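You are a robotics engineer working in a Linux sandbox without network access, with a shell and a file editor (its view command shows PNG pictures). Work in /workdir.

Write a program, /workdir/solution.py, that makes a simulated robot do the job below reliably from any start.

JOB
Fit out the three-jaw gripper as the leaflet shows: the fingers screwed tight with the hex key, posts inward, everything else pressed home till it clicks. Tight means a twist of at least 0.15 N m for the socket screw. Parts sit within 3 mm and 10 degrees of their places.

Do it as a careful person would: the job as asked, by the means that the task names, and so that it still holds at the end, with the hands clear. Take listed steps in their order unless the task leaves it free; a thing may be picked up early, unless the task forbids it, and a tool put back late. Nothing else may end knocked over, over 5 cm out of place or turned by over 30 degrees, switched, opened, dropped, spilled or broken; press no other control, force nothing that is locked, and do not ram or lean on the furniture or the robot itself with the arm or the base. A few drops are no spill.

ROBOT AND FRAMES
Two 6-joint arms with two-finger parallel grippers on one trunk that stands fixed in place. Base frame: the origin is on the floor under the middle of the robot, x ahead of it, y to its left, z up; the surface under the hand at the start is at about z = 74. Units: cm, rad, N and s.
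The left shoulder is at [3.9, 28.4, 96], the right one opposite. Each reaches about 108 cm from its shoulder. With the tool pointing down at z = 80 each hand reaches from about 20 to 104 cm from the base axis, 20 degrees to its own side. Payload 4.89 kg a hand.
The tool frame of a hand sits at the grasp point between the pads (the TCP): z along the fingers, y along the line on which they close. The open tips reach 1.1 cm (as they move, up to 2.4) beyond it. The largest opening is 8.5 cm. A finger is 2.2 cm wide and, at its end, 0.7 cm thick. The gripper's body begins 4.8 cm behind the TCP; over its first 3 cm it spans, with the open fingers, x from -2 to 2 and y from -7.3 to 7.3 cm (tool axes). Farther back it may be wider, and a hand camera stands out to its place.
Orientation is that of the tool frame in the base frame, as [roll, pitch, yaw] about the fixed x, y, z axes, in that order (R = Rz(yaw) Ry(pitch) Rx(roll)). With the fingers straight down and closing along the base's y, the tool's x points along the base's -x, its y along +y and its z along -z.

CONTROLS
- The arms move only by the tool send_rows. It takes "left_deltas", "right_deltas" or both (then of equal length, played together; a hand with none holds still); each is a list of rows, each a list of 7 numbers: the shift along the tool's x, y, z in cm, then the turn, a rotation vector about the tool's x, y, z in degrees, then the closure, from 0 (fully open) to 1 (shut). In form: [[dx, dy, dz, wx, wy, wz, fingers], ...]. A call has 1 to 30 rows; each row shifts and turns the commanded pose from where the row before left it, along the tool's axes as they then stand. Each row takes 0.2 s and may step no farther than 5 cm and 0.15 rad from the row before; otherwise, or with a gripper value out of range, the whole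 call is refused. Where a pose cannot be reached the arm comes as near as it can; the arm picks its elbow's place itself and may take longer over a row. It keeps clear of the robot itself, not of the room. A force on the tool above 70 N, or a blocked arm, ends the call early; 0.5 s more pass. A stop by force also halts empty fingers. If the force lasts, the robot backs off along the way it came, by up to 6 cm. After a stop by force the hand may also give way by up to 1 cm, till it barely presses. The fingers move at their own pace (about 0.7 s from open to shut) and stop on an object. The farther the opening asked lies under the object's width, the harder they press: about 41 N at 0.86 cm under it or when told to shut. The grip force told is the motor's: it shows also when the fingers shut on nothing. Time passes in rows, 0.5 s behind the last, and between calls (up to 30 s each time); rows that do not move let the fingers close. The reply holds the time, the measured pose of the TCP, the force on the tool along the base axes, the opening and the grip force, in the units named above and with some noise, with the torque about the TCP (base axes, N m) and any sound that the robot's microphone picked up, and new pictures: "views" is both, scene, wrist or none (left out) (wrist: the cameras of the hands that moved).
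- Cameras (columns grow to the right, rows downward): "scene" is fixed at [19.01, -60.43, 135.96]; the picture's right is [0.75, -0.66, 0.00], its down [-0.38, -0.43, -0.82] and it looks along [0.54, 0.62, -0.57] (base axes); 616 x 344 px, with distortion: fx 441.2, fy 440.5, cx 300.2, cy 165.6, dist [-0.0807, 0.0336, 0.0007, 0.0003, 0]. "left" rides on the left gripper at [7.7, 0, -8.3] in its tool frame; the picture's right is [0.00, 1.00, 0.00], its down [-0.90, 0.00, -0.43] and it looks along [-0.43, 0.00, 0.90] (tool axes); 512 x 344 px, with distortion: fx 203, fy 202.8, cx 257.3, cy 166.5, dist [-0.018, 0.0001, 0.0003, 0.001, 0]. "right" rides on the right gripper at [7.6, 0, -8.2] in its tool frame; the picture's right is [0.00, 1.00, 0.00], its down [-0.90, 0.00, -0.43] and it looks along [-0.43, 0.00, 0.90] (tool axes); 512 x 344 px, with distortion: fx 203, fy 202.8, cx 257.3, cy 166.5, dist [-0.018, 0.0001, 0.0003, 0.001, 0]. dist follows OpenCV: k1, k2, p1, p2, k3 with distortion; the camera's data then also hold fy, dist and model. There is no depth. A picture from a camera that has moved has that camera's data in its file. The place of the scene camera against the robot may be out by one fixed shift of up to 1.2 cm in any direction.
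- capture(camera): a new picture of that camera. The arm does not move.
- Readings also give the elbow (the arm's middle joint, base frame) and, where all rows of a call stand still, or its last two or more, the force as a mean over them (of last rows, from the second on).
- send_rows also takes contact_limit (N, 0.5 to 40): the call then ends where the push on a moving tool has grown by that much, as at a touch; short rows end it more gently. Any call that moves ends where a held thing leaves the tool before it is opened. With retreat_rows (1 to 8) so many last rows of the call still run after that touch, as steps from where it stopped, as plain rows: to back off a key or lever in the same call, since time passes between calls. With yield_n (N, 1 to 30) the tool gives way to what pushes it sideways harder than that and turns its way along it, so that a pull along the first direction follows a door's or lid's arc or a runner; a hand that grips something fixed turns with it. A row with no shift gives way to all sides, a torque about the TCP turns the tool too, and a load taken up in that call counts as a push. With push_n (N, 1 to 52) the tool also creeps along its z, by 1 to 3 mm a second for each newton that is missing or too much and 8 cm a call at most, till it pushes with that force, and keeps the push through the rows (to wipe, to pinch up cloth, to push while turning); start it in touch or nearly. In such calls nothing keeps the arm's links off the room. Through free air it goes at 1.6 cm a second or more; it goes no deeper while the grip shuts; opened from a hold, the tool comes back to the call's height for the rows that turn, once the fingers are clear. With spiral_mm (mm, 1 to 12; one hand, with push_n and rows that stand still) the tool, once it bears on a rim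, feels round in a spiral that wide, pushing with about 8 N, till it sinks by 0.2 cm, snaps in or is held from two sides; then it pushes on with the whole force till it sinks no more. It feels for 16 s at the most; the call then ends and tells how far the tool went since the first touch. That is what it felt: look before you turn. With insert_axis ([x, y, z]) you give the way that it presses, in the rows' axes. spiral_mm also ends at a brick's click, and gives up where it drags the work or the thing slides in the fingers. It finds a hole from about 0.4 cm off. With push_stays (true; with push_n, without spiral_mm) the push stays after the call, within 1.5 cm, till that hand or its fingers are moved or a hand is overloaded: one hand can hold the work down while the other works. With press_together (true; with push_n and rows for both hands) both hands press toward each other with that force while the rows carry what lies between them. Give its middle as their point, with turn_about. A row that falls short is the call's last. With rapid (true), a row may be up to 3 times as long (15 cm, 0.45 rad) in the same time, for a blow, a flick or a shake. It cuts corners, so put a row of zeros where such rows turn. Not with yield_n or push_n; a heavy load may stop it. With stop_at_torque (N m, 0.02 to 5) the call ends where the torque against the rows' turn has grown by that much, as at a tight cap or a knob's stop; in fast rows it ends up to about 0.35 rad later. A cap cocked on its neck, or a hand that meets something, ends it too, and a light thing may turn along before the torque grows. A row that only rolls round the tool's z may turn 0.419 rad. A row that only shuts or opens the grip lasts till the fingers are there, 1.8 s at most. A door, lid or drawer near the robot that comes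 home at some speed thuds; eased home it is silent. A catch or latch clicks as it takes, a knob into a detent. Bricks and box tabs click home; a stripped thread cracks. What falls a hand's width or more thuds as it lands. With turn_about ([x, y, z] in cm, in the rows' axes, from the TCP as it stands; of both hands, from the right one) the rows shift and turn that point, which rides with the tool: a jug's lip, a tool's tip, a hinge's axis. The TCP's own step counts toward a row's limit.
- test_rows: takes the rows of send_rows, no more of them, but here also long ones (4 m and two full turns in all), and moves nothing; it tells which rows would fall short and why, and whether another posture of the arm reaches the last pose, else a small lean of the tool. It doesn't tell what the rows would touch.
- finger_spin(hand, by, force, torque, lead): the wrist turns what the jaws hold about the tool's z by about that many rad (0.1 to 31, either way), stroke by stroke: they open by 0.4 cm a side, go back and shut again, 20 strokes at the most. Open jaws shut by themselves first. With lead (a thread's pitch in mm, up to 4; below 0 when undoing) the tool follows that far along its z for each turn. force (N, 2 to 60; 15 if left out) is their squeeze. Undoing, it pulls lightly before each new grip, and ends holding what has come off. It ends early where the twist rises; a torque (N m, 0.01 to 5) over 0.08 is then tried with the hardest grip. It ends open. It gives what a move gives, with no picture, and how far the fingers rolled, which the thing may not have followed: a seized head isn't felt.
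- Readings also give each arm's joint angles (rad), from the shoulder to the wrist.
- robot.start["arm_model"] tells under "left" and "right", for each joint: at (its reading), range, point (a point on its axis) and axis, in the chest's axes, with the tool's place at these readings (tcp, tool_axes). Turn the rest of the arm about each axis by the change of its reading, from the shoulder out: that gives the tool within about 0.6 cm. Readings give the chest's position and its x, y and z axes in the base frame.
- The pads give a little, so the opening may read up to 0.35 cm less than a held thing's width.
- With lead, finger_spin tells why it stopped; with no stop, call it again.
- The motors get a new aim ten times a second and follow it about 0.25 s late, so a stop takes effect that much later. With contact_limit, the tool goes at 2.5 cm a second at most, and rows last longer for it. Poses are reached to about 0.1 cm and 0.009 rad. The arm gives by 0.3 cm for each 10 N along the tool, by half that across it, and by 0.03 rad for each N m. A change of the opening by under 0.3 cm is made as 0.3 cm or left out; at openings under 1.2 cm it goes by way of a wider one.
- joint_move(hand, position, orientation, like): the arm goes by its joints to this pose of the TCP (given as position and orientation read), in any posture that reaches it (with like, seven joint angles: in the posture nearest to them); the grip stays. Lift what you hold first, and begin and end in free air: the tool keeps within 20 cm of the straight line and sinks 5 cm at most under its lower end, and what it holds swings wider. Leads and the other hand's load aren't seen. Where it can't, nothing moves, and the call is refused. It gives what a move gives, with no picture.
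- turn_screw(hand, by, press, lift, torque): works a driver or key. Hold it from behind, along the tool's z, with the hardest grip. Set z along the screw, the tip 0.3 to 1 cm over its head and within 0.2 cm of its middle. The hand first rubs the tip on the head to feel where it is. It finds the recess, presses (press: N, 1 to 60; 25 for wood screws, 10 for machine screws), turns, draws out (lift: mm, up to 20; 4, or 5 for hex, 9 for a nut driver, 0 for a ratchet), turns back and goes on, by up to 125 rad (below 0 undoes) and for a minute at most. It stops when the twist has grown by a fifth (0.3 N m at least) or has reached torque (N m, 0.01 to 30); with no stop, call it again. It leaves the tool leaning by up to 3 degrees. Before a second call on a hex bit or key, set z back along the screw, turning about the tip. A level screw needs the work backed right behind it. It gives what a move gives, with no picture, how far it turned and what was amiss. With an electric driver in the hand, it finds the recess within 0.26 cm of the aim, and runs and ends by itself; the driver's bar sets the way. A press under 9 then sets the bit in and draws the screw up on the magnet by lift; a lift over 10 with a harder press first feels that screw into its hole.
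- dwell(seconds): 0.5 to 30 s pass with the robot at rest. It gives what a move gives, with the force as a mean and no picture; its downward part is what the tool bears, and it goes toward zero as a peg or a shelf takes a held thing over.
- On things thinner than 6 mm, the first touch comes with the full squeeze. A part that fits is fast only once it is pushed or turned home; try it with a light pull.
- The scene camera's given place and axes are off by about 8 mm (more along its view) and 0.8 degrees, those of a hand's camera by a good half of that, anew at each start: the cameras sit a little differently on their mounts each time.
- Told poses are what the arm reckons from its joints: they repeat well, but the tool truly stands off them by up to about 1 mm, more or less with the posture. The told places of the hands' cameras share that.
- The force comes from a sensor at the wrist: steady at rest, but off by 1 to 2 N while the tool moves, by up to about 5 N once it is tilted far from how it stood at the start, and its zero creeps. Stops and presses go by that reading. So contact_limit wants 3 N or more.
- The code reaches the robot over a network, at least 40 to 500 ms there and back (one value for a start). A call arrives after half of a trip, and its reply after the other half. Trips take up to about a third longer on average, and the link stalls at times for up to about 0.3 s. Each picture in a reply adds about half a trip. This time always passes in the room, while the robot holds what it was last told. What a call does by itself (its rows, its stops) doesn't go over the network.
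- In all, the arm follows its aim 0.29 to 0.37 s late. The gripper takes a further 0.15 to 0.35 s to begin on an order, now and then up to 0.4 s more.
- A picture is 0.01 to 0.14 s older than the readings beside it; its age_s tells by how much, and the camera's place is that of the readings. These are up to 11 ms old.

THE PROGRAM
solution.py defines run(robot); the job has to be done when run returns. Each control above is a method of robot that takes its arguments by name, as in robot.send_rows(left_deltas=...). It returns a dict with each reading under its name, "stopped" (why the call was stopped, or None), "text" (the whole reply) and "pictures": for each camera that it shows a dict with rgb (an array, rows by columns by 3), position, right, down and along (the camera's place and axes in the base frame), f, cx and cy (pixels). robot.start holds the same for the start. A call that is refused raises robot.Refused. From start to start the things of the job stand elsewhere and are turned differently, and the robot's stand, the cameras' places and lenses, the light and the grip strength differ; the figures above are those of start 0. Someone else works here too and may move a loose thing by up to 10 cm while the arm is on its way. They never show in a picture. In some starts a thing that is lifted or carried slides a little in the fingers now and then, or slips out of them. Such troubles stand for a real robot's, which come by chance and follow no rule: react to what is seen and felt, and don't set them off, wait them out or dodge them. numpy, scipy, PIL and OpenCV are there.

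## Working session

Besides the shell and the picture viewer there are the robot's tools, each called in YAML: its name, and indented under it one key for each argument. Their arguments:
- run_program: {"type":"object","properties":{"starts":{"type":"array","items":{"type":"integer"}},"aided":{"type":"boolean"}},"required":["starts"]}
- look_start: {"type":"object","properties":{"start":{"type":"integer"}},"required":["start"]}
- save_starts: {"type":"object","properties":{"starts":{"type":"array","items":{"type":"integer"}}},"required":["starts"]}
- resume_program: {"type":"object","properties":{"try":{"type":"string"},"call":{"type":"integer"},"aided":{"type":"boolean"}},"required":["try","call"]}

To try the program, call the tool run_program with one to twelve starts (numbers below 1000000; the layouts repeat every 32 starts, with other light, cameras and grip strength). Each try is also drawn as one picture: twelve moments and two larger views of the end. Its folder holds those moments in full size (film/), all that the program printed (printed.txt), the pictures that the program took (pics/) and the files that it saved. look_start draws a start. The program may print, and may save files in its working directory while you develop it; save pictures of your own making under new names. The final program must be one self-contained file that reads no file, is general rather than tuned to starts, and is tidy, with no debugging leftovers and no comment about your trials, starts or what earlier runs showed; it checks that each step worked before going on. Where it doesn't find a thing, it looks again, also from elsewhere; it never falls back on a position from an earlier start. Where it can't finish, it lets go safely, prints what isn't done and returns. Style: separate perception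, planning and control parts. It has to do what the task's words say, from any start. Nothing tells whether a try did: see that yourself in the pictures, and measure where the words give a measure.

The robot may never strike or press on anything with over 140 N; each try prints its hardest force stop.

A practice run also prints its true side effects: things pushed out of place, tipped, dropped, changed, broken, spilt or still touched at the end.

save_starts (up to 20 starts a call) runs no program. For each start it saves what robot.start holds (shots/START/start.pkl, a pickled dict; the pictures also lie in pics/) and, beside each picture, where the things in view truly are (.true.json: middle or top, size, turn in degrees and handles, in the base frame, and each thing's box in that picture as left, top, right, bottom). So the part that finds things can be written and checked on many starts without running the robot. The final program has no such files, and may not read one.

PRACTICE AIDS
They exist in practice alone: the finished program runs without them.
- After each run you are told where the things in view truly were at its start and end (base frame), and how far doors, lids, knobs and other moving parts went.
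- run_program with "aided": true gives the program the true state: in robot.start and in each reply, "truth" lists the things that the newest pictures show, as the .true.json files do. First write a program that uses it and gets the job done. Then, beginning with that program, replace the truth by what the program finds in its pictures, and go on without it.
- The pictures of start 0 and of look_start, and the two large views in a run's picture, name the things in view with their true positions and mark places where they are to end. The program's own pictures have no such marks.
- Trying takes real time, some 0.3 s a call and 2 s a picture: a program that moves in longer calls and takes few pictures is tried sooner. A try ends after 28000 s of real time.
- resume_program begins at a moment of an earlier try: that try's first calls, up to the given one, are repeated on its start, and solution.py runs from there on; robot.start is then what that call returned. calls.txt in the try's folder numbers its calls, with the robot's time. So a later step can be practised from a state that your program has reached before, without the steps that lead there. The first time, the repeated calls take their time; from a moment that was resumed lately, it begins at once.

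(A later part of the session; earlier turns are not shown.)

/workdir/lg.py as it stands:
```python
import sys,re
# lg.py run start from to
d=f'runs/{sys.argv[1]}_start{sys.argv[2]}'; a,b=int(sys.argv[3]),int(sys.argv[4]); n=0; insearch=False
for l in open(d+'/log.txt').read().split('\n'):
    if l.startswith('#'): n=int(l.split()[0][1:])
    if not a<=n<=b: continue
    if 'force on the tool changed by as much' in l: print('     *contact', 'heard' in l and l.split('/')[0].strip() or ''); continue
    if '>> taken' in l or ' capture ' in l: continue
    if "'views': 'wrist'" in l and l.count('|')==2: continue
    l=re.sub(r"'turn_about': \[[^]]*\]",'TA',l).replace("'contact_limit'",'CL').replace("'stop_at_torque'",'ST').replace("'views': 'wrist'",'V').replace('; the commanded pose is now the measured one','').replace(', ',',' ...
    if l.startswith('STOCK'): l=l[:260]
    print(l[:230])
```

```bash
cd /workdir && python3 lg.py 025 29 560 955 | grep -v "^#" | grep -v "\*contact" | cut -c1-170
```

```text
PUSHED IN 0.47 0.06
PUSHED IN 0.54 0.22
PUSHED IN 0.27 0.05
      >> stopped in row 25 (right hand): the torque grew by the amount asked
TRUE tight screw [-3.1 -5.3  8.7] err [-0.03  0.03  0.8 ] yaw 138.0 tilt 0
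===== key back
TRUE sight same=True q=0.59 (0,0) head=0 key [ -7.  -24.3   5.5] err [-0.15 -0.08  0.  ] yaw -8.0 tilt 0
===== pad
TRUE sight same=False q=0.48 (90,0) head=151 pad [-12.8  10.1   0.9] err [-0.04 -0.04 -0.  ] yaw -31.0 tilt 0
TRUE sight same=False q=0.49 (90,0) head=-150 pad [-13.  -12.7   0.9] err [ 0.05 -0.06 -0.  ] yaw -28.0 tilt 0
TRUE sight same=False q=0.49 (90,0) head=-146 pad [-15.2  -6.7   0.9] err [-0.01 -0.   -0.  ] yaw 82.0 tilt 0
TRUE sight same=False q=0.53 (0,0) head=81 pad [-13.  -12.7   1. ] err [ 0.01 -0.06  0.05] yaw -28.0 tilt 0
TRUE sight same=False q=0.50 (90,0) head=-150 pad [-13.  -12.7   0.9] err [ 0.01 -0.06 -0.  ] yaw -28.0 tilt 0
TRUE sight same=False q=0.52 (0,0) head=89 pad [-13.1 -12.7   1. ] err [-0.02 -0.06  0.05] yaw -28.0 tilt 0
GRIP right pad (0,0) ready False held [0.   0.   1.85] w 1.8 3.4
LAY pad off 0
TRUE sight same=False q=0.49 (90,0) head=-171 pad [  7.6 -14.9   0.9] err [ 0.04  0.03 -0.  ] yaw -41.0 tilt 0
TRUE sight same=False q=0.52 (0,0) head=116 pad [-15.3  -6.7   1. ] err [-0.04 -0.03  0.05] yaw 82.0 tilt 0
TRUE sight same=False q=0.50 (90,0) head=-148 pad [-15.2  -6.7   0.9] err [ 0. -0. -0.] yaw 82.0 tilt 0
TRUE sight same=True q=0.52 (90,0) head=-148 pad [-15.2  -6.7   0.9] err [ 0.06 -0.   -0.  ] yaw 82.0 tilt 0
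GRIP right pad (90,0) ready False held [0.7  0.   1.62] w 1.8 3.4
LAY pad off 18
TRUE sight same=False q=0.48 (90,0) head=-131 pad [-16.4 -10.8   0.9] err [ 0.09  0.09 -0.  ] yaw -110.0 tilt 180
PRINT Trouble: no good grip on a pad was found
===== recover
STOCK True key38 pad58 pad57 pad47(180,0)
===== pad
TRUE sight same=False q=0.50 (90,0) head=151 pad [-12.8  10.1   0.9] err [-0.01 -0.   -0.  ] yaw -31.0 tilt 0
TRUE sight same=False q=0.49 (90,0) head=-171 pad [  7.6 -14.9   0.9] err [ 0.01  0.05 -0.  ] yaw -41.0 tilt 0
TRUE sight same=False q=0.53 (0,0) head=0 pad [-12.8  10.1   1. ] err [-0.01 -0.    0.05] yaw -31.0 tilt 0
TRUE sight same=True q=0.52 (0,0) head=0 pad [-12.8  10.1   1. ] err [-0.01  0.03  0.05] yaw -31.0 tilt 0
GRIP left pad (0,0) ready False held [0.   0.   1.85] w 1.8 3.38
LAY pad off 0
TRUE sight same=False q=0.49 (90,0) head=152 pad [-15.   13.5   0.9] err [ 0.08 -0.07 -0.  ] yaw -24.0 tilt 0
TRUE sight same=False q=0.54 (0,0) head=92 pad [  7.5 -14.9   1. ] err [-0.02  0.05  0.05] yaw -41.0 tilt 0
TRUE sight same=False q=0.49 (90,0) head=-170 pad [  7.6 -14.9   0.9] err [ 0.04  0.02 -0.  ] yaw -41.0 tilt 0
TRUE sight same=False q=0.53 (0,0) head=88 pad [  7.5 -15.    1. ] err [-0.03 -0.01  0.05] yaw -41.0 tilt 0
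GRIP right pad (0,0) ready False held [0.   0.   1.85] w 1.8 3.36
LAY pad off 0
TRUE sight same=False q=0.49 (90,0) head=-171 pad [  7.5 -15.    0.9] err [ 0.01 -0.04 -0.  ] yaw -35.0 tilt 0
TRUE sight same=False q=0.54 (0,0) head=0 pad [-15.   13.5   1. ] err [0.05 0.   0.05] yaw -24.0 tilt 0
TRUE sight same=False q=0.49 (90,0) head=153 pad [-15.   13.5   0.9] err [ 0.11  0.   -0.  ] yaw -24.0 tilt 0
TRUE sight same=False q=0.54 (0,0) head=0 pad [-15.1  13.5   1. ] err [0.01 0.   0.05] yaw -24.0 tilt 0
GRIP left pad (0,0) ready False held [0.   0.   1.85] w 1.8 3.38
LAY pad off 0
PRINT Trouble: no good grip on a pad was found
===== recover
STOCK True key39 pad57 pad56 pad49(180,0)
===== pad
TRUE sight same=False q=0.50 (90,0) head=-173 pad [  7.5 -15.    0.9] err [ 0.03 -0.01 -0.  ] yaw -35.0 tilt 0
TRUE sight same=True q=0.52 (0,0) head=0 pad [-15.   13.5   1. ] err [0.   0.   0.05] yaw -18.0 tilt 0
GRIP left pad (0,0) ready True held [0.   0.   1.85] w 1.8 3.39
      >> the left tool went since the first touch: [0.21,-0.06,-1.41] / heard: snap / stopped in row 4 (left hand): it sank and bears again,or is held from two sides
TRUE pressed proud=-0.09 pad [ 2.8 -0.  11.6] err [-0.09  0.03 -0.  ] yaw -9.0 tilt 0
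===== pad
TRUE sight same=False q=0.53 (0,0) head=141 pad [  7.5 -15.    1. ] err [ 0.   -0.08  0.05] yaw -35.0 tilt 0
TRUE sight same=False q=0.50 (90,0) head=-170 pad [  7.5 -15.    0.9] err [ 0.   -0.08 -0.  ] yaw -35.0 tilt 0
TRUE sight same=False q=0.54 (0,0) head=90 pad [  7.4 -15.    1. ] err [-0.03 -0.08  0.05] yaw -35.0 tilt 0
GRIP right pad (0,0) ready False held [0.   0.   1.85] w 1.8 3.37
LAY pad off 0
TRUE sight same=False q=0.49 (90,0) head=-168 pad [  7.5 -15.    0.9] err [-0.02  0.03 -0.  ] yaw -28.0 tilt 0
TRUE sight same=False q=0.53 (0,0) head=78 pad [  7.5 -15.    1. ] err [-0.06  0.    0.05] yaw -28.0 tilt 0
TRUE sight same=True q=0.51 (0,0) head=0 pad [  7.5 -15.    1. ] err [-0.06  0.06  0.05] yaw -28.0 tilt 0
GRIP right pad (0,0) ready False held [0.   0.   1.85] w 1.8 3.39
LAY pad off 0
TRUE sight same=False q=0.50 (90,0) head=-169 pad [  7.6 -15.    0.9] err [ 0.03 -0.01 -0.  ] yaw -21.0 tilt 0
TRUE sight same=False q=0.53 (0,0) head=110 pad [  7.5 -15.    1. ] err [-0.07 -0.07  0.05] yaw -21.0 tilt 0
TRUE sight same=False q=0.49 (90,0) head=-171 pad [  7.5 -15.    0.9] err [-0.04 -0.07 -0.  ] yaw -21.0 tilt 0
TRUE sight same=False q=0.53 (0,0) head=90 pad [  7.5 -15.    1. ] err [-0.04 -0.07  0.05] yaw -21.0 tilt 0
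GRIP right pad (0,0) ready False held [0.   0.   1.85] w 1.8 3.37
LAY pad off 0
TRUE sight same=False q=0.49 (90,0) head=-170 pad [  7.5 -15.    0.9] err [ 0.06 -0.1  -0.  ] yaw -14.0 tilt 0
TRUE sight same=False q=0.53 (0,0) head=92 pad [  7.4 -15.    1. ] err [-0.01 -0.1   0.05] yaw -14.0 tilt 0
TRUE sight same=False q=0.49 (90,0) head=-169 pad [  7.5 -15.    0.9] err [ 0.02 -0.1  -0.  ] yaw -14.0 tilt 0
TRUE sight same=False q=0.53 (0,0) head=78 pad [  7.4 -15.    1. ] err [-0.02 -0.1   0.05] yaw -14.0 tilt 0
GRIP right pad (0,0) ready False held [0.   0.   1.85] w 1.8 3.39
LAY pad off 0
PRINT Trouble: no good grip on a pad was found
===== recover
STOCK True key39 pad57 pad48(180,0)
===== pad
TRUE sight same=False q=0.50 (90,0) head=-170 pad [  7.5 -15.1   0.9] err [ 0.05 -0.04 -0.  ] yaw -8.0 tilt 0
TRUE sight same=False q=0.53 (0,0) head=78 pad [  7.5 -15.1   1. ] err [ 0.05 -0.01  0.05] yaw -8.0 tilt 0
TRUE sight same=False q=0.49 (90,0) head=-169 pad [  7.5 -15.1   0.9] err [ 0.02 -0.01 -0.  ] yaw -8.0 tilt 0
TRUE sight same=False q=0.54 (0,0) head=79 pad [  7.4 -15.1   1. ] err [-0.04 -0.01  0.05] yaw -8.0 tilt 0
GRIP right pad (0,0) ready False held [0.   0.   1.85] w 1.8 3.39
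LAY pad off 0
TRUE sight same=False q=0.49 (90,0) head=-170 pad [  7.6 -15.    0.9] err [ 0.02 -0.02 -0.  ] yaw 0.0 tilt 0
TRUE sight same=False q=0.53 (0,0) head=80 pad [  7.5 -15.    1. ] err [-0.05 -0.05  0.05] yaw 0.0 tilt 0
TRUE sight same=False q=0.49 (90,0) head=-171 pad [  7.5 -14.9   0.9] err [-0.01  0.01 -0.  ] yaw 0.0 tilt 0
TRUE sight same=False q=0.53 (0,0) head=0 pad [  7.5 -15.    1. ] err [-0.04 -0.06  0.05] yaw 0.0 tilt 0
GRIP right pad (0,0) ready False held [0.   0.   1.85] w 1.8 3.37
LAY pad off 0
TRUE sight same=False q=0.49 (90,0) head=-166 pad [  7.5 -15.1   0.9] err [-0.05 -0.05 -0.  ] yaw 6.0 tilt 0
TRUE sight same=False q=0.53 (0,0) head=112 pad [  7.5 -15.1   1. ] err [-0.02 -0.02  0.05] yaw 6.0 tilt 0
TRUE sight same=False q=0.50 (90,0) head=-171 pad [  7.5 -15.1   0.9] err [-0.02 -0.02 -0.  ] yaw 6.0 tilt 0
TRUE sight same=False q=0.53 (0,0) head=90 pad [  7.5 -15.1   1. ] err [-0.05 -0.05  0.05] yaw 6.0 tilt 0
GRIP right pad (0,0) ready False held [0.   0.   1.85] w 1.8 3.37
LAY pad off 0
TRUE sight same=False q=0.49 (90,0) head=-171 pad [  7.6 -15.    0.9] err [ 0.04 -0.07 -0.  ] yaw 12.0 tilt 0
PRINT Trouble: no good grip on a pad was found
===== recover
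STOCK True key38 pad57 pad47(180,0)
===== pad
TRUE sight same=False q=0.49 (90,0) head=-172 pad [  7.6 -15.    0.9] err [ 0.05 -0.06 -0.  ] yaw 12.0 tilt 0
TRUE sight same=False q=0.53 (0,0) head=104 pad [  7.5 -15.    1. ] err [-0.02 -0.06  0.05] yaw 12.0 tilt 0
TRUE sight same=False q=0.49 (90,0) head=-170 pad [  7.6 -15.    0.9] err [ 0.04 -0.06 -0.  ] yaw 12.0 tilt 0
TRUE sight same=False q=0.53 (0,0) head=90 pad [  7.6 -15.    1. ] err [ 0.   -0.06  0.05] yaw 12.0 tilt 0
GRIP right pad (0,0) ready False held [0.   0.   1.85] w 1.8 3.37
LAY pad off 0
TRUE sight same=False q=0.50 (90,0) head=-170 pad [  7.5 -15.    0.9] err [-0.   -0.07 -0.  ] yaw 19.0 tilt 0
TRUE sight same=False q=0.54 (0,0) head=76 pad [  7.5 -15.    1. ] err [-0.07 -0.07  0.05] yaw 19.0 tilt 0
TRUE sight same=False q=0.49 (90,0) head=-169 pad [  7.5 -14.9   0.9] err [-0.04 -0.   -0.  ] yaw 19.0 tilt 0
TRUE sight same=False q=0.53 (0,0) head=115 pad [  7.5 -15.    1. ] err [-0.07 -0.07  0.05] yaw 19.0 tilt 0
GRIP right pad (0,0) ready False held [0.   0.   1.85] w 1.8 3.37
LAY pad off 0
TRUE sight same=False q=0.50 (90,0) head=-171 pad [  7.6 -15.    0.9] err [ 0.04 -0.04 -0.  ] yaw 26.0 tilt 0
TRUE sight same=False q=0.54 (0,0) head=76 pad [  7.5 -15.    1. ] err [-0.06 -0.04  0.05] yaw 26.0 tilt 0
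TRUE sight same=False q=0.49 (90,0) head=-171 pad [  7.5 -15.    0.9] err [-0.02 -0.04 -0.  ] yaw 26.0 tilt 0
TRUE sight same=False q=0.53 (0,0) head=0 pad [  7.5 -15.    1. ] err [-0.02 -0.07  0.05] yaw 26.0 tilt 0
GRIP right pad (0,0) ready False held [0.   0.   1.85] w 1.8 3.38
LAY pad off 0
TRUE sight same=False q=0.49 (90,0) head=-169 pad [  7.5 -15.1   0.9] err [-0.07 -0.01 -0.  ] yaw 32.0 tilt 0
PRINT Trouble: no good grip on a pad was found
===== recover
STOCK True key37 pad57 pad48(180,0)
===== pad
TRUE sight same=False q=0.49 (90,0) head=-170 pad [  7.5 -15.    0.9] err [-0.01  0.   -0.  ] yaw 32.0 tilt 0
TRUE sight same=False q=0.53 (0,0) head=92 pad [  7.5 -15.1   1. ] err [-0.08 -0.03  0.05] yaw 32.0 tilt 0
TRUE sight same=False q=0.49 (90,0) head=-171 pad [  7.5 -15.    0.9] err [-0.04  0.   -0.  ] yaw 32.0 tilt 0
TRUE sight same=False q=0.53 (0,0) head=92 pad [  7.5 -15.    1. ] err [-0.07  0.    0.05] yaw 32.0 tilt 0
GRIP right pad (0,0) ready False held [0.   0.   1.85] w 1.8 3.38
LAY pad off 0
TRUE sight same=True q=0.52 (0,0) head=0 pad [  7.6 -15.    1. ] err [0.01 0.01 0.05] yaw 39.0 tilt 0
GRIP right pad (0,0) ready True held [0.   0.   1.85] w 1.8 3.38
      >> the right tool went since the first touch: [-0.04,0.06,0.02] / stopped in row 4 (right hand): it sank and bears again,or is held from two sides
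      >> heard: snap
TRUE pressed proud=-0.12 pad [-1.4  2.4 11.6] err [-0.   -0.05 -0.  ] yaw 64.0 tilt 0
===== pad
TRUE sight same=False q=0.49 (90,0) head=-145 pad [-16.3 -10.8   0.9] err [ 0.15  0.06 -0.  ] yaw -110.0 tilt 180
TRUE sight same=True q=0.50 (90,0) head=-147 pad [-16.3 -10.9   0.9] err [ 0.09  0.03 -0.  ] yaw -110.0 tilt 180
GRIP right pad (90,0) ready False held [0.7  0.   1.62] w 1.8 3.4
LAY pad off 18
      >> stopped in row 22 (right hand): the held thing left the tool
PRINT Trouble: a move was stopped (stopped in row 22 (right hand): the held thing left the tool)
===== recover
STOCK True key38 pad57
===== pad
TRUE sight same=False q=0.49 (90,0) head=154 pad [-15.8  -1.    0.9] err [ 0.03 -0.07 -0.  ] yaw 87.0 tilt 0
TRUE sight same=False q=0.52 (0,0) head=0 pad [-15.8  -1.    1. ] err [ 0.03 -0.03  0.05] yaw 87.0 tilt 0
TRUE sight same=False q=0.49 (90,0) head=148 pad [-15.7  -1.    0.9] err [ 0.07 -0.03 -0.  ] yaw 87.0 tilt 0
TRUE sight same=False q=0.53 (0,0) head=0 pad [-15.8  -1.    1. ] err [ 0.   -0.03  0.05] yaw 87.0 tilt 0
GRIP left pad (0,0) ready False held [0.   0.   1.85] w 1.8 3.4
LAY pad off 0
TRUE sight same=True q=0.51 (0,0) head=0 pad [-15.   13.5   1. ] err [-0.06  0.05  0.05] yaw 94.0 tilt 0
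GRIP left pad (0,0) ready True held [0.   0.   1.85] w 1.8 3.38
      >> the left tool went since the first touch: [-0.14,0.01,-1.3] / heard: snap / stopped in row 4 (left hand): it sank and bears again,or is held from two sides
TRUE pressed proud=-0.08 pad [-1.4 -2.4 11.6] err [ 0.01  0.1  -0.  ] yaw 87.0 tilt 0
LEFT []
real 3441.5831065177917 cpu 128.666770431
```

```bash
cd /workdir && python3 lg.py 025 16 780 840 | cut -c1-200; grep -n "TIP\|PUSHED\|=====.*tight\|TRUE tight" runs/025_start16/log.txt | cut -c1-120 | head -120
```

```text
#780 t1625.2 {TA} | r[2] [48.87,-2.38,88.1] lean[-1.2,0.8] yaw92.2 F[-4.9,-2.6,1.3] Tz0.1 g2.11/32.2 
#781 t1626.4 {TA} | r[2] [48.84,-2.37,88.09] lean[-1.4,0.7] yaw89.5 F[-4.7,-2.9,1.3] Tz0.11 g2.11/31.2 
#782 t1627.5 {TA} | r[2] [48.83,-2.37,88.08] lean[-1.3,0.7] yaw86.4 F[-4.7,-3.5,0.6] Tz0.08 g2.11/31.7 
#783 t1628.5 | r[1] [48.87,-2.31,89.23] lean[-0.9,0.5] yaw86.2 F[-2.4,-1.0,-2.4] Tz0.09 g2.11/32.1 
#784 t1630.0 | r[4] [49.2,-2.07,89.1] lean[0.3,-0.2] yaw151.0 F[-2.5,0.7,-1.0] Tz0.03 g2.11/32.0 
#785 t1632.7 {CL: 4} | r[11] [49.09,-2.07,87.89] lean[0.4,-0.2] yaw150.9 F[-0.5,1.1,0.2] Tz0.04 g2.11/31.3 
     *contact 
#786 t1650.0 {push_n: 7,spiral_mm: 3} | r[4] [48.7,-1.9,87.93] lean[-0.5,-0.3] yaw152.7 F[-3.6,-4.9,6.0] Tz0.04 g2.04/31.9 
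      >> the right tool went since the first touch: [-0.38,0.13,0.05]
#787 t1653.5 {TA,push_n: 4,ST: 0.1} | r[23] [48.63,-1.78,87.94] lean[-0.1,0.3] yaw50.8 F[-0.6,0.7,-0.4] Tz0.05 g2.07/32.3 
      >> stopped in row 10 (right hand): the torque grew by the amount asked
#788 t1654.6 {TA} | r[2] [48.6,-1.75,87.94] lean[0.1,0.3] yaw48.2 F[-1.8,3.5,-0.2] Tz0.15 g2.07/31.5 
#789 t1655.8 {TA} | r[2] [48.62,-1.71,88.0] lean[-0.3,0.7] yaw45.3 F[-3.4,1.7,0.4] Tz0.16 g2.07/31.6 
#790 t1656.9 {TA} | r[2] [48.5,-1.7,88.0] lean[0.1,0.6] yaw42.4 F[-3.8,3.6,0.0] Tz0.27 g2.07/31.8 
#791 t1658.1 {TA} | r[2] [48.44,-1.63,88.0] lean[-0.2,0.7] yaw39.4 F[-5.5,4.1,2.3] Tz0.38 g2.07/31.4 
#792 t1659.4 {TA} | r[3] [48.6,-1.7,87.95] lean[-0.3,0.9] yaw45.1 F[-3.6,1.3,-0.3] Tz0.09 g2.07/31.5 
#793 t1660.6 | r[2] [48.71,-1.77,90.89] lean[-0.3,0.3] yaw45.0 F[0.2,0.4,-1.7] Tz0.05 g2.07/31.6 
TRUE tight screw [-3.1 -5.3  8.7] err [0.07 0.   0.1 ] yaw -113.0 tilt 0
===== key back
#795 t1665.4 {V} | r[20] [57.06,-27.94,91.06] lean[-0.1,-0.0] yaw26.1 F[0.2,0.4,-1.0] Tz0.03 g2.07/32.1 PIC57 
#796 t1668.5 | r[8] [50.76,-31.02,90.1] lean[0.0,-0.1] yaw26.1 F[0.6,1.3,2.2] Tz0.01 g2.07/32.2 
#797 t1669.8 {CL: 7} | r[23] [50.76,-31.01,90.1] lean[-0.0,-0.0] yaw26.1 F[0.7,0.9,0.8] Tz0.0 g2.07/31.9 
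     *contact 
#798 t1687.2 {push_n: 8,spiral_mm: 6} | r[4] [51.08,-31.53,89.87] lean[0.5,-0.2] yaw25.9 F[2.3,2.7,6.7] Tz0.03 g2.0/32.0 
      >> the right tool went since the first touch: [0.3,-0.5,-0.23]
PRINT Trouble: the key did not go into its holder
===== recover
#799 t1688.3 | r[2] [50.96,-31.61,92.54] lean[0.1,0.0] yaw26.0 F[0.2,0.6,-1.1] Tz0.04 g2.0/32.0 
#800 t1692.1 {V} | r[15] [59.9,-12.94,86.88] lean[-0.5,0.5] yaw15.6 F[0.2,0.0,-0.6] Tz0.03 g2.0/31.5 PIC58 
#801 t1695.0 {CL: 4} | r[29] [59.88,-12.89,85.34] lean[-0.5,0.1] yaw15.6 F[0.4,0.8,0.4] Tz0.06 g2.0/32.1 
     *contact 
#802 t1698.2 {CL: 35} | r[12] [60.13,-12.91,83.59] lean[-0.1,0.1] yaw15.5 F[3.4,1.6,10.4] Tz0.02 g2.0/31.8 
#803 t1699.1 | r[1] [59.96,-12.99,83.65] lean[-0.2,0.1] yaw15.5 F[0.2,1.1,-0.6] Tz0.03 g2.0/32.2 
PUSHED IN 1.69 1.75
#804 t1700.3 | r[2] [59.96,-12.96,86.64] lean[-0.2,0.1] yaw15.5 F[0.0,0.7,-1.5] Tz0.03 g2.0/31.7 
TIP [1.98,0.16,9.64]
===== key back
#805 t1702.3 {V} | r[13] [59.11,-25.78,88.59] lean[0.6,-0.2] yaw24.8 F[0.1,1.2,-0.6] Tz0.04 g0.0/25.8 PIC59 
      >> stopped in row 8 (right hand): the held thing left the tool
PRINT Trouble: a move was stopped (stopped in row 8 (right hand): the held thing left the tool)
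===== recover
#806 t1703.5 | r[2] [59.05,-25.81,91.63] lean[0.6,-0.2] yaw24.8 F[0.1,0.9,-1.3] Tz0.01 g0.0/25.7 
#811 t1716.7 | r[10] [48.02,-46.06,102.06] lean[0.1,0.0] yaw0.1 F[0.0,0.5,-0.9] Tz0.05 g8.51/0.0 
#812 t1720.7 {V} | l[16] [52.54,2.01,90.52] lean[0.0,-0.2] yaw90.4 F[0.8,1.4,-0.3] Tz0.05 g8.47/0.0 PIC64 
#813 t1722.8 {V} | l[7] [52.55,2.02,90.54] lean[-0.2,-0.2] yaw0.3 F[0.2,1.0,-0.4] Tz0.03 g8.51/0.0 PIC65 
#814 t1725.0 {V} | l[7] [52.55,2.02,90.54] lean[-0.2,-0.1] yaw-89.7 F[0.6,1.0,-0.7] Tz0.05 g8.51/0.1 PIC66 
#815 t1727.2 {V} | l[7] [52.55,2.01,90.54] lean[0.0,-0.1] yaw-178.9 F[0.1,1.3,-0.5] Tz0.02 g8.51/0.0 PIC67 
STOCK True loo45 pad57 pad57 pad56
#816 t1742.1 {V} | l[26] [65.65,-15.02,84.51] lean[0.2,-0.1] yaw-10.5 F[0.1,0.9,-0.5] Tz0.04 g2.29/0.0 PIC68 
TRUE sight same=True q=0.47 (90,90) head=168 loose key [ 13.6 -17.2   1. ] err [ 4.15 -0.91 -4.05] yaw -102.0 tilt 180
GRIP left loose key (90,90) ready True held [-0.7  -0.    1.57] w 0.7 2.3
#817 t1743.6 | l[2] [65.52,-14.98,81.54] lean[-0.3,-0.0] yaw-12.0 F[0.3,0.8,-0.4] Tz0.03 g2.29/0.1 
#818 t1747.4 {CL: 4} | l[15] [65.48,-15.02,76.58] lean[-0.3,-0.0] yaw-12.0 F[0.2,0.8,-0.1] Tz0.03 g2.29/0.1 
#819 t1748.8 | l[1] [65.48,-15.02,76.58] lean[-0.3,-0.0] yaw-12.0 F[0.2,0.8,0.0] Tz0.03 g0.0/25.9 
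#820 t1750.3 | l[1] [65.48,-15.02,76.58] lean[-0.3,-0.0] yaw-12.0 F[0.2,1.0,0.0] Tz0.04 g2.29/0.1 
#821 t1751.4 | l[2] [65.47,-15.02,84.56] lean[-0.4,-0.2] yaw-12.0 F[0.2,1.7,-1.3] Tz0.03 g2.29/0.1 
PRINT Trouble: the fingers did not close on the loose key
===== recover
#822 t1752.6 | l[2] [65.45,-15.01,87.55] lean[-0.3,-0.0] yaw-12.0 F[1.0,0.9,-1.5] Tz0.04 g2.29/0.1 
#827 t1767.6 | r[10] [48.03,-46.04,102.04] lean[0.2,0.0] yaw0.0 F[-0.3,0.7,-0.7] Tz0.02 g8.51/0.0 
#828 t1771.6 {V} | l[16] [52.4,1.91,90.62] lean[-0.1,0.1] yaw89.6 F[-0.1,1.0,-0.3] Tz0.02 g8.47/0.1 PIC73 
#829 t1775.0 {V} | l[13] [52.4,1.93,90.53] lean[0.0,0.1] yaw-0.0 F[-0.2,1.1,-0.3] Tz0.05 g8.47/0.0 PIC74 
#830 t1777.2 {V} | l[7] [52.4,1.93,90.53] lean[0.1,0.1] yaw-90.0 F[-0.2,1.3,-0.6] Tz0.06 g8.47/0.2 PIC75 
#831 t1779.3 {V} | l[7] [52.41,1.93,90.48] lean[-0.2,-0.1] yaw-179.4 F[0.3,1.6,-0.5] Tz0.04 g8.47/0.1 PIC76 
STOCK True loo44 pad58 pad58 pad55
#832 t1794.8 {V} | l[28] [64.75,-17.89,84.67] lean[15.4,-3.6] yaw-12.6 F[-0.1,0.9,-0.6] Tz0.05 g2.29/0.1 PIC77 
TRUE sight same=True q=0.43 (90,90) head=168 loose key [ 13.6 -17.2   1. ] err [ 4.14 -0.91 -4.05] yaw -102.0 tilt 180
GRIP left loose key (90,90) ready True held [-0.7  0.   2.1] w 0.7 2.27
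#833 t1796.5 | l[2] [64.98,-16.99,81.87] lean[15.4,-3.5] yaw-12.1 F[0.2,1.8,0.0] Tz0.07 g2.29/0.0 
#834 t1800.2 {CL: 4} | l[15] [65.29,-15.74,77.04] lean[15.4,-3.5] yaw-12.1 F[0.3,1.7,-0.5] Tz0.06 g2.29/0.0 
#835 t1801.6 | l[1] [65.29,-15.73,77.04] lean[15.4,-3.5] yaw-12.1 F[0.2,1.6,-0.6] Tz0.06 g0.0/25.6 
#836 t1803.1 | l[1] [65.3,-15.73,77.04] lean[15.4,-3.5] yaw-12.1 F[0.1,1.4,-0.4] Tz0.05 g2.29/0.1 
#837 t1804.3 | l[2] [64.84,-17.8,84.69] lean[15.4,-3.5] yaw-12.1 F[0.1,1.9,-1.0] Tz0.05 g2.29/0.0 
PRINT Trouble: the fingers did not close on the loose key
===== recover
#838 t1805.4 | l[2] [64.66,-18.59,87.63] lean[15.4,-3.5] yaw-12.1 F[0.0,1.7,-0.6] Tz0.03 g2.29/0.1 
494:===== tighten
507:PUSHED IN 0.41 0.04
509:TIP [-0.04, -0.01, 10.07]
545:PUSHED IN 0.42 0.04
553:PUSHED IN 0.36 0.02
561:PUSHED IN 0.32 0.01
569:PUSHED IN 0.29 0.01
584:PUSHED IN 0.44 0.01
592:PUSHED IN 0.87 0.13
600:PUSHED IN 0.75 0.05
615:TRUE tight screw [ 6.1 -0.   8.7] err [0.   0.01 0.8 ] yaw -104.0 tilt 0
616:===== tighten
624:PUSHED IN 0.64 0.06
632:PUSHED IN 0.53 0.07
640:PUSHED IN 0.94 0.22
655:TRUE tight screw [-3.   5.3  8.7] err [-0.07 -0.03  0.2 ] yaw -45.0 tilt 0
656:===== tighten
689:PUSHED IN 0.4 0.79
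805:PUSHED IN 0.27 0.7
858:PUSHED IN 0.35 0.81
878:PUSHED IN 0.36 0.38
897:PUSHED IN 0.29 0.26
916:PUSHED IN 0.4 0.29
1034:TRUE tight screw [-3.1 -5.3  8.7] err [0.07 0.   0.1 ] yaw -113.0 tilt 0
1050:PUSHED IN 1.69 1.75
1052:TIP [1.98, 0.16, 9.64]
```

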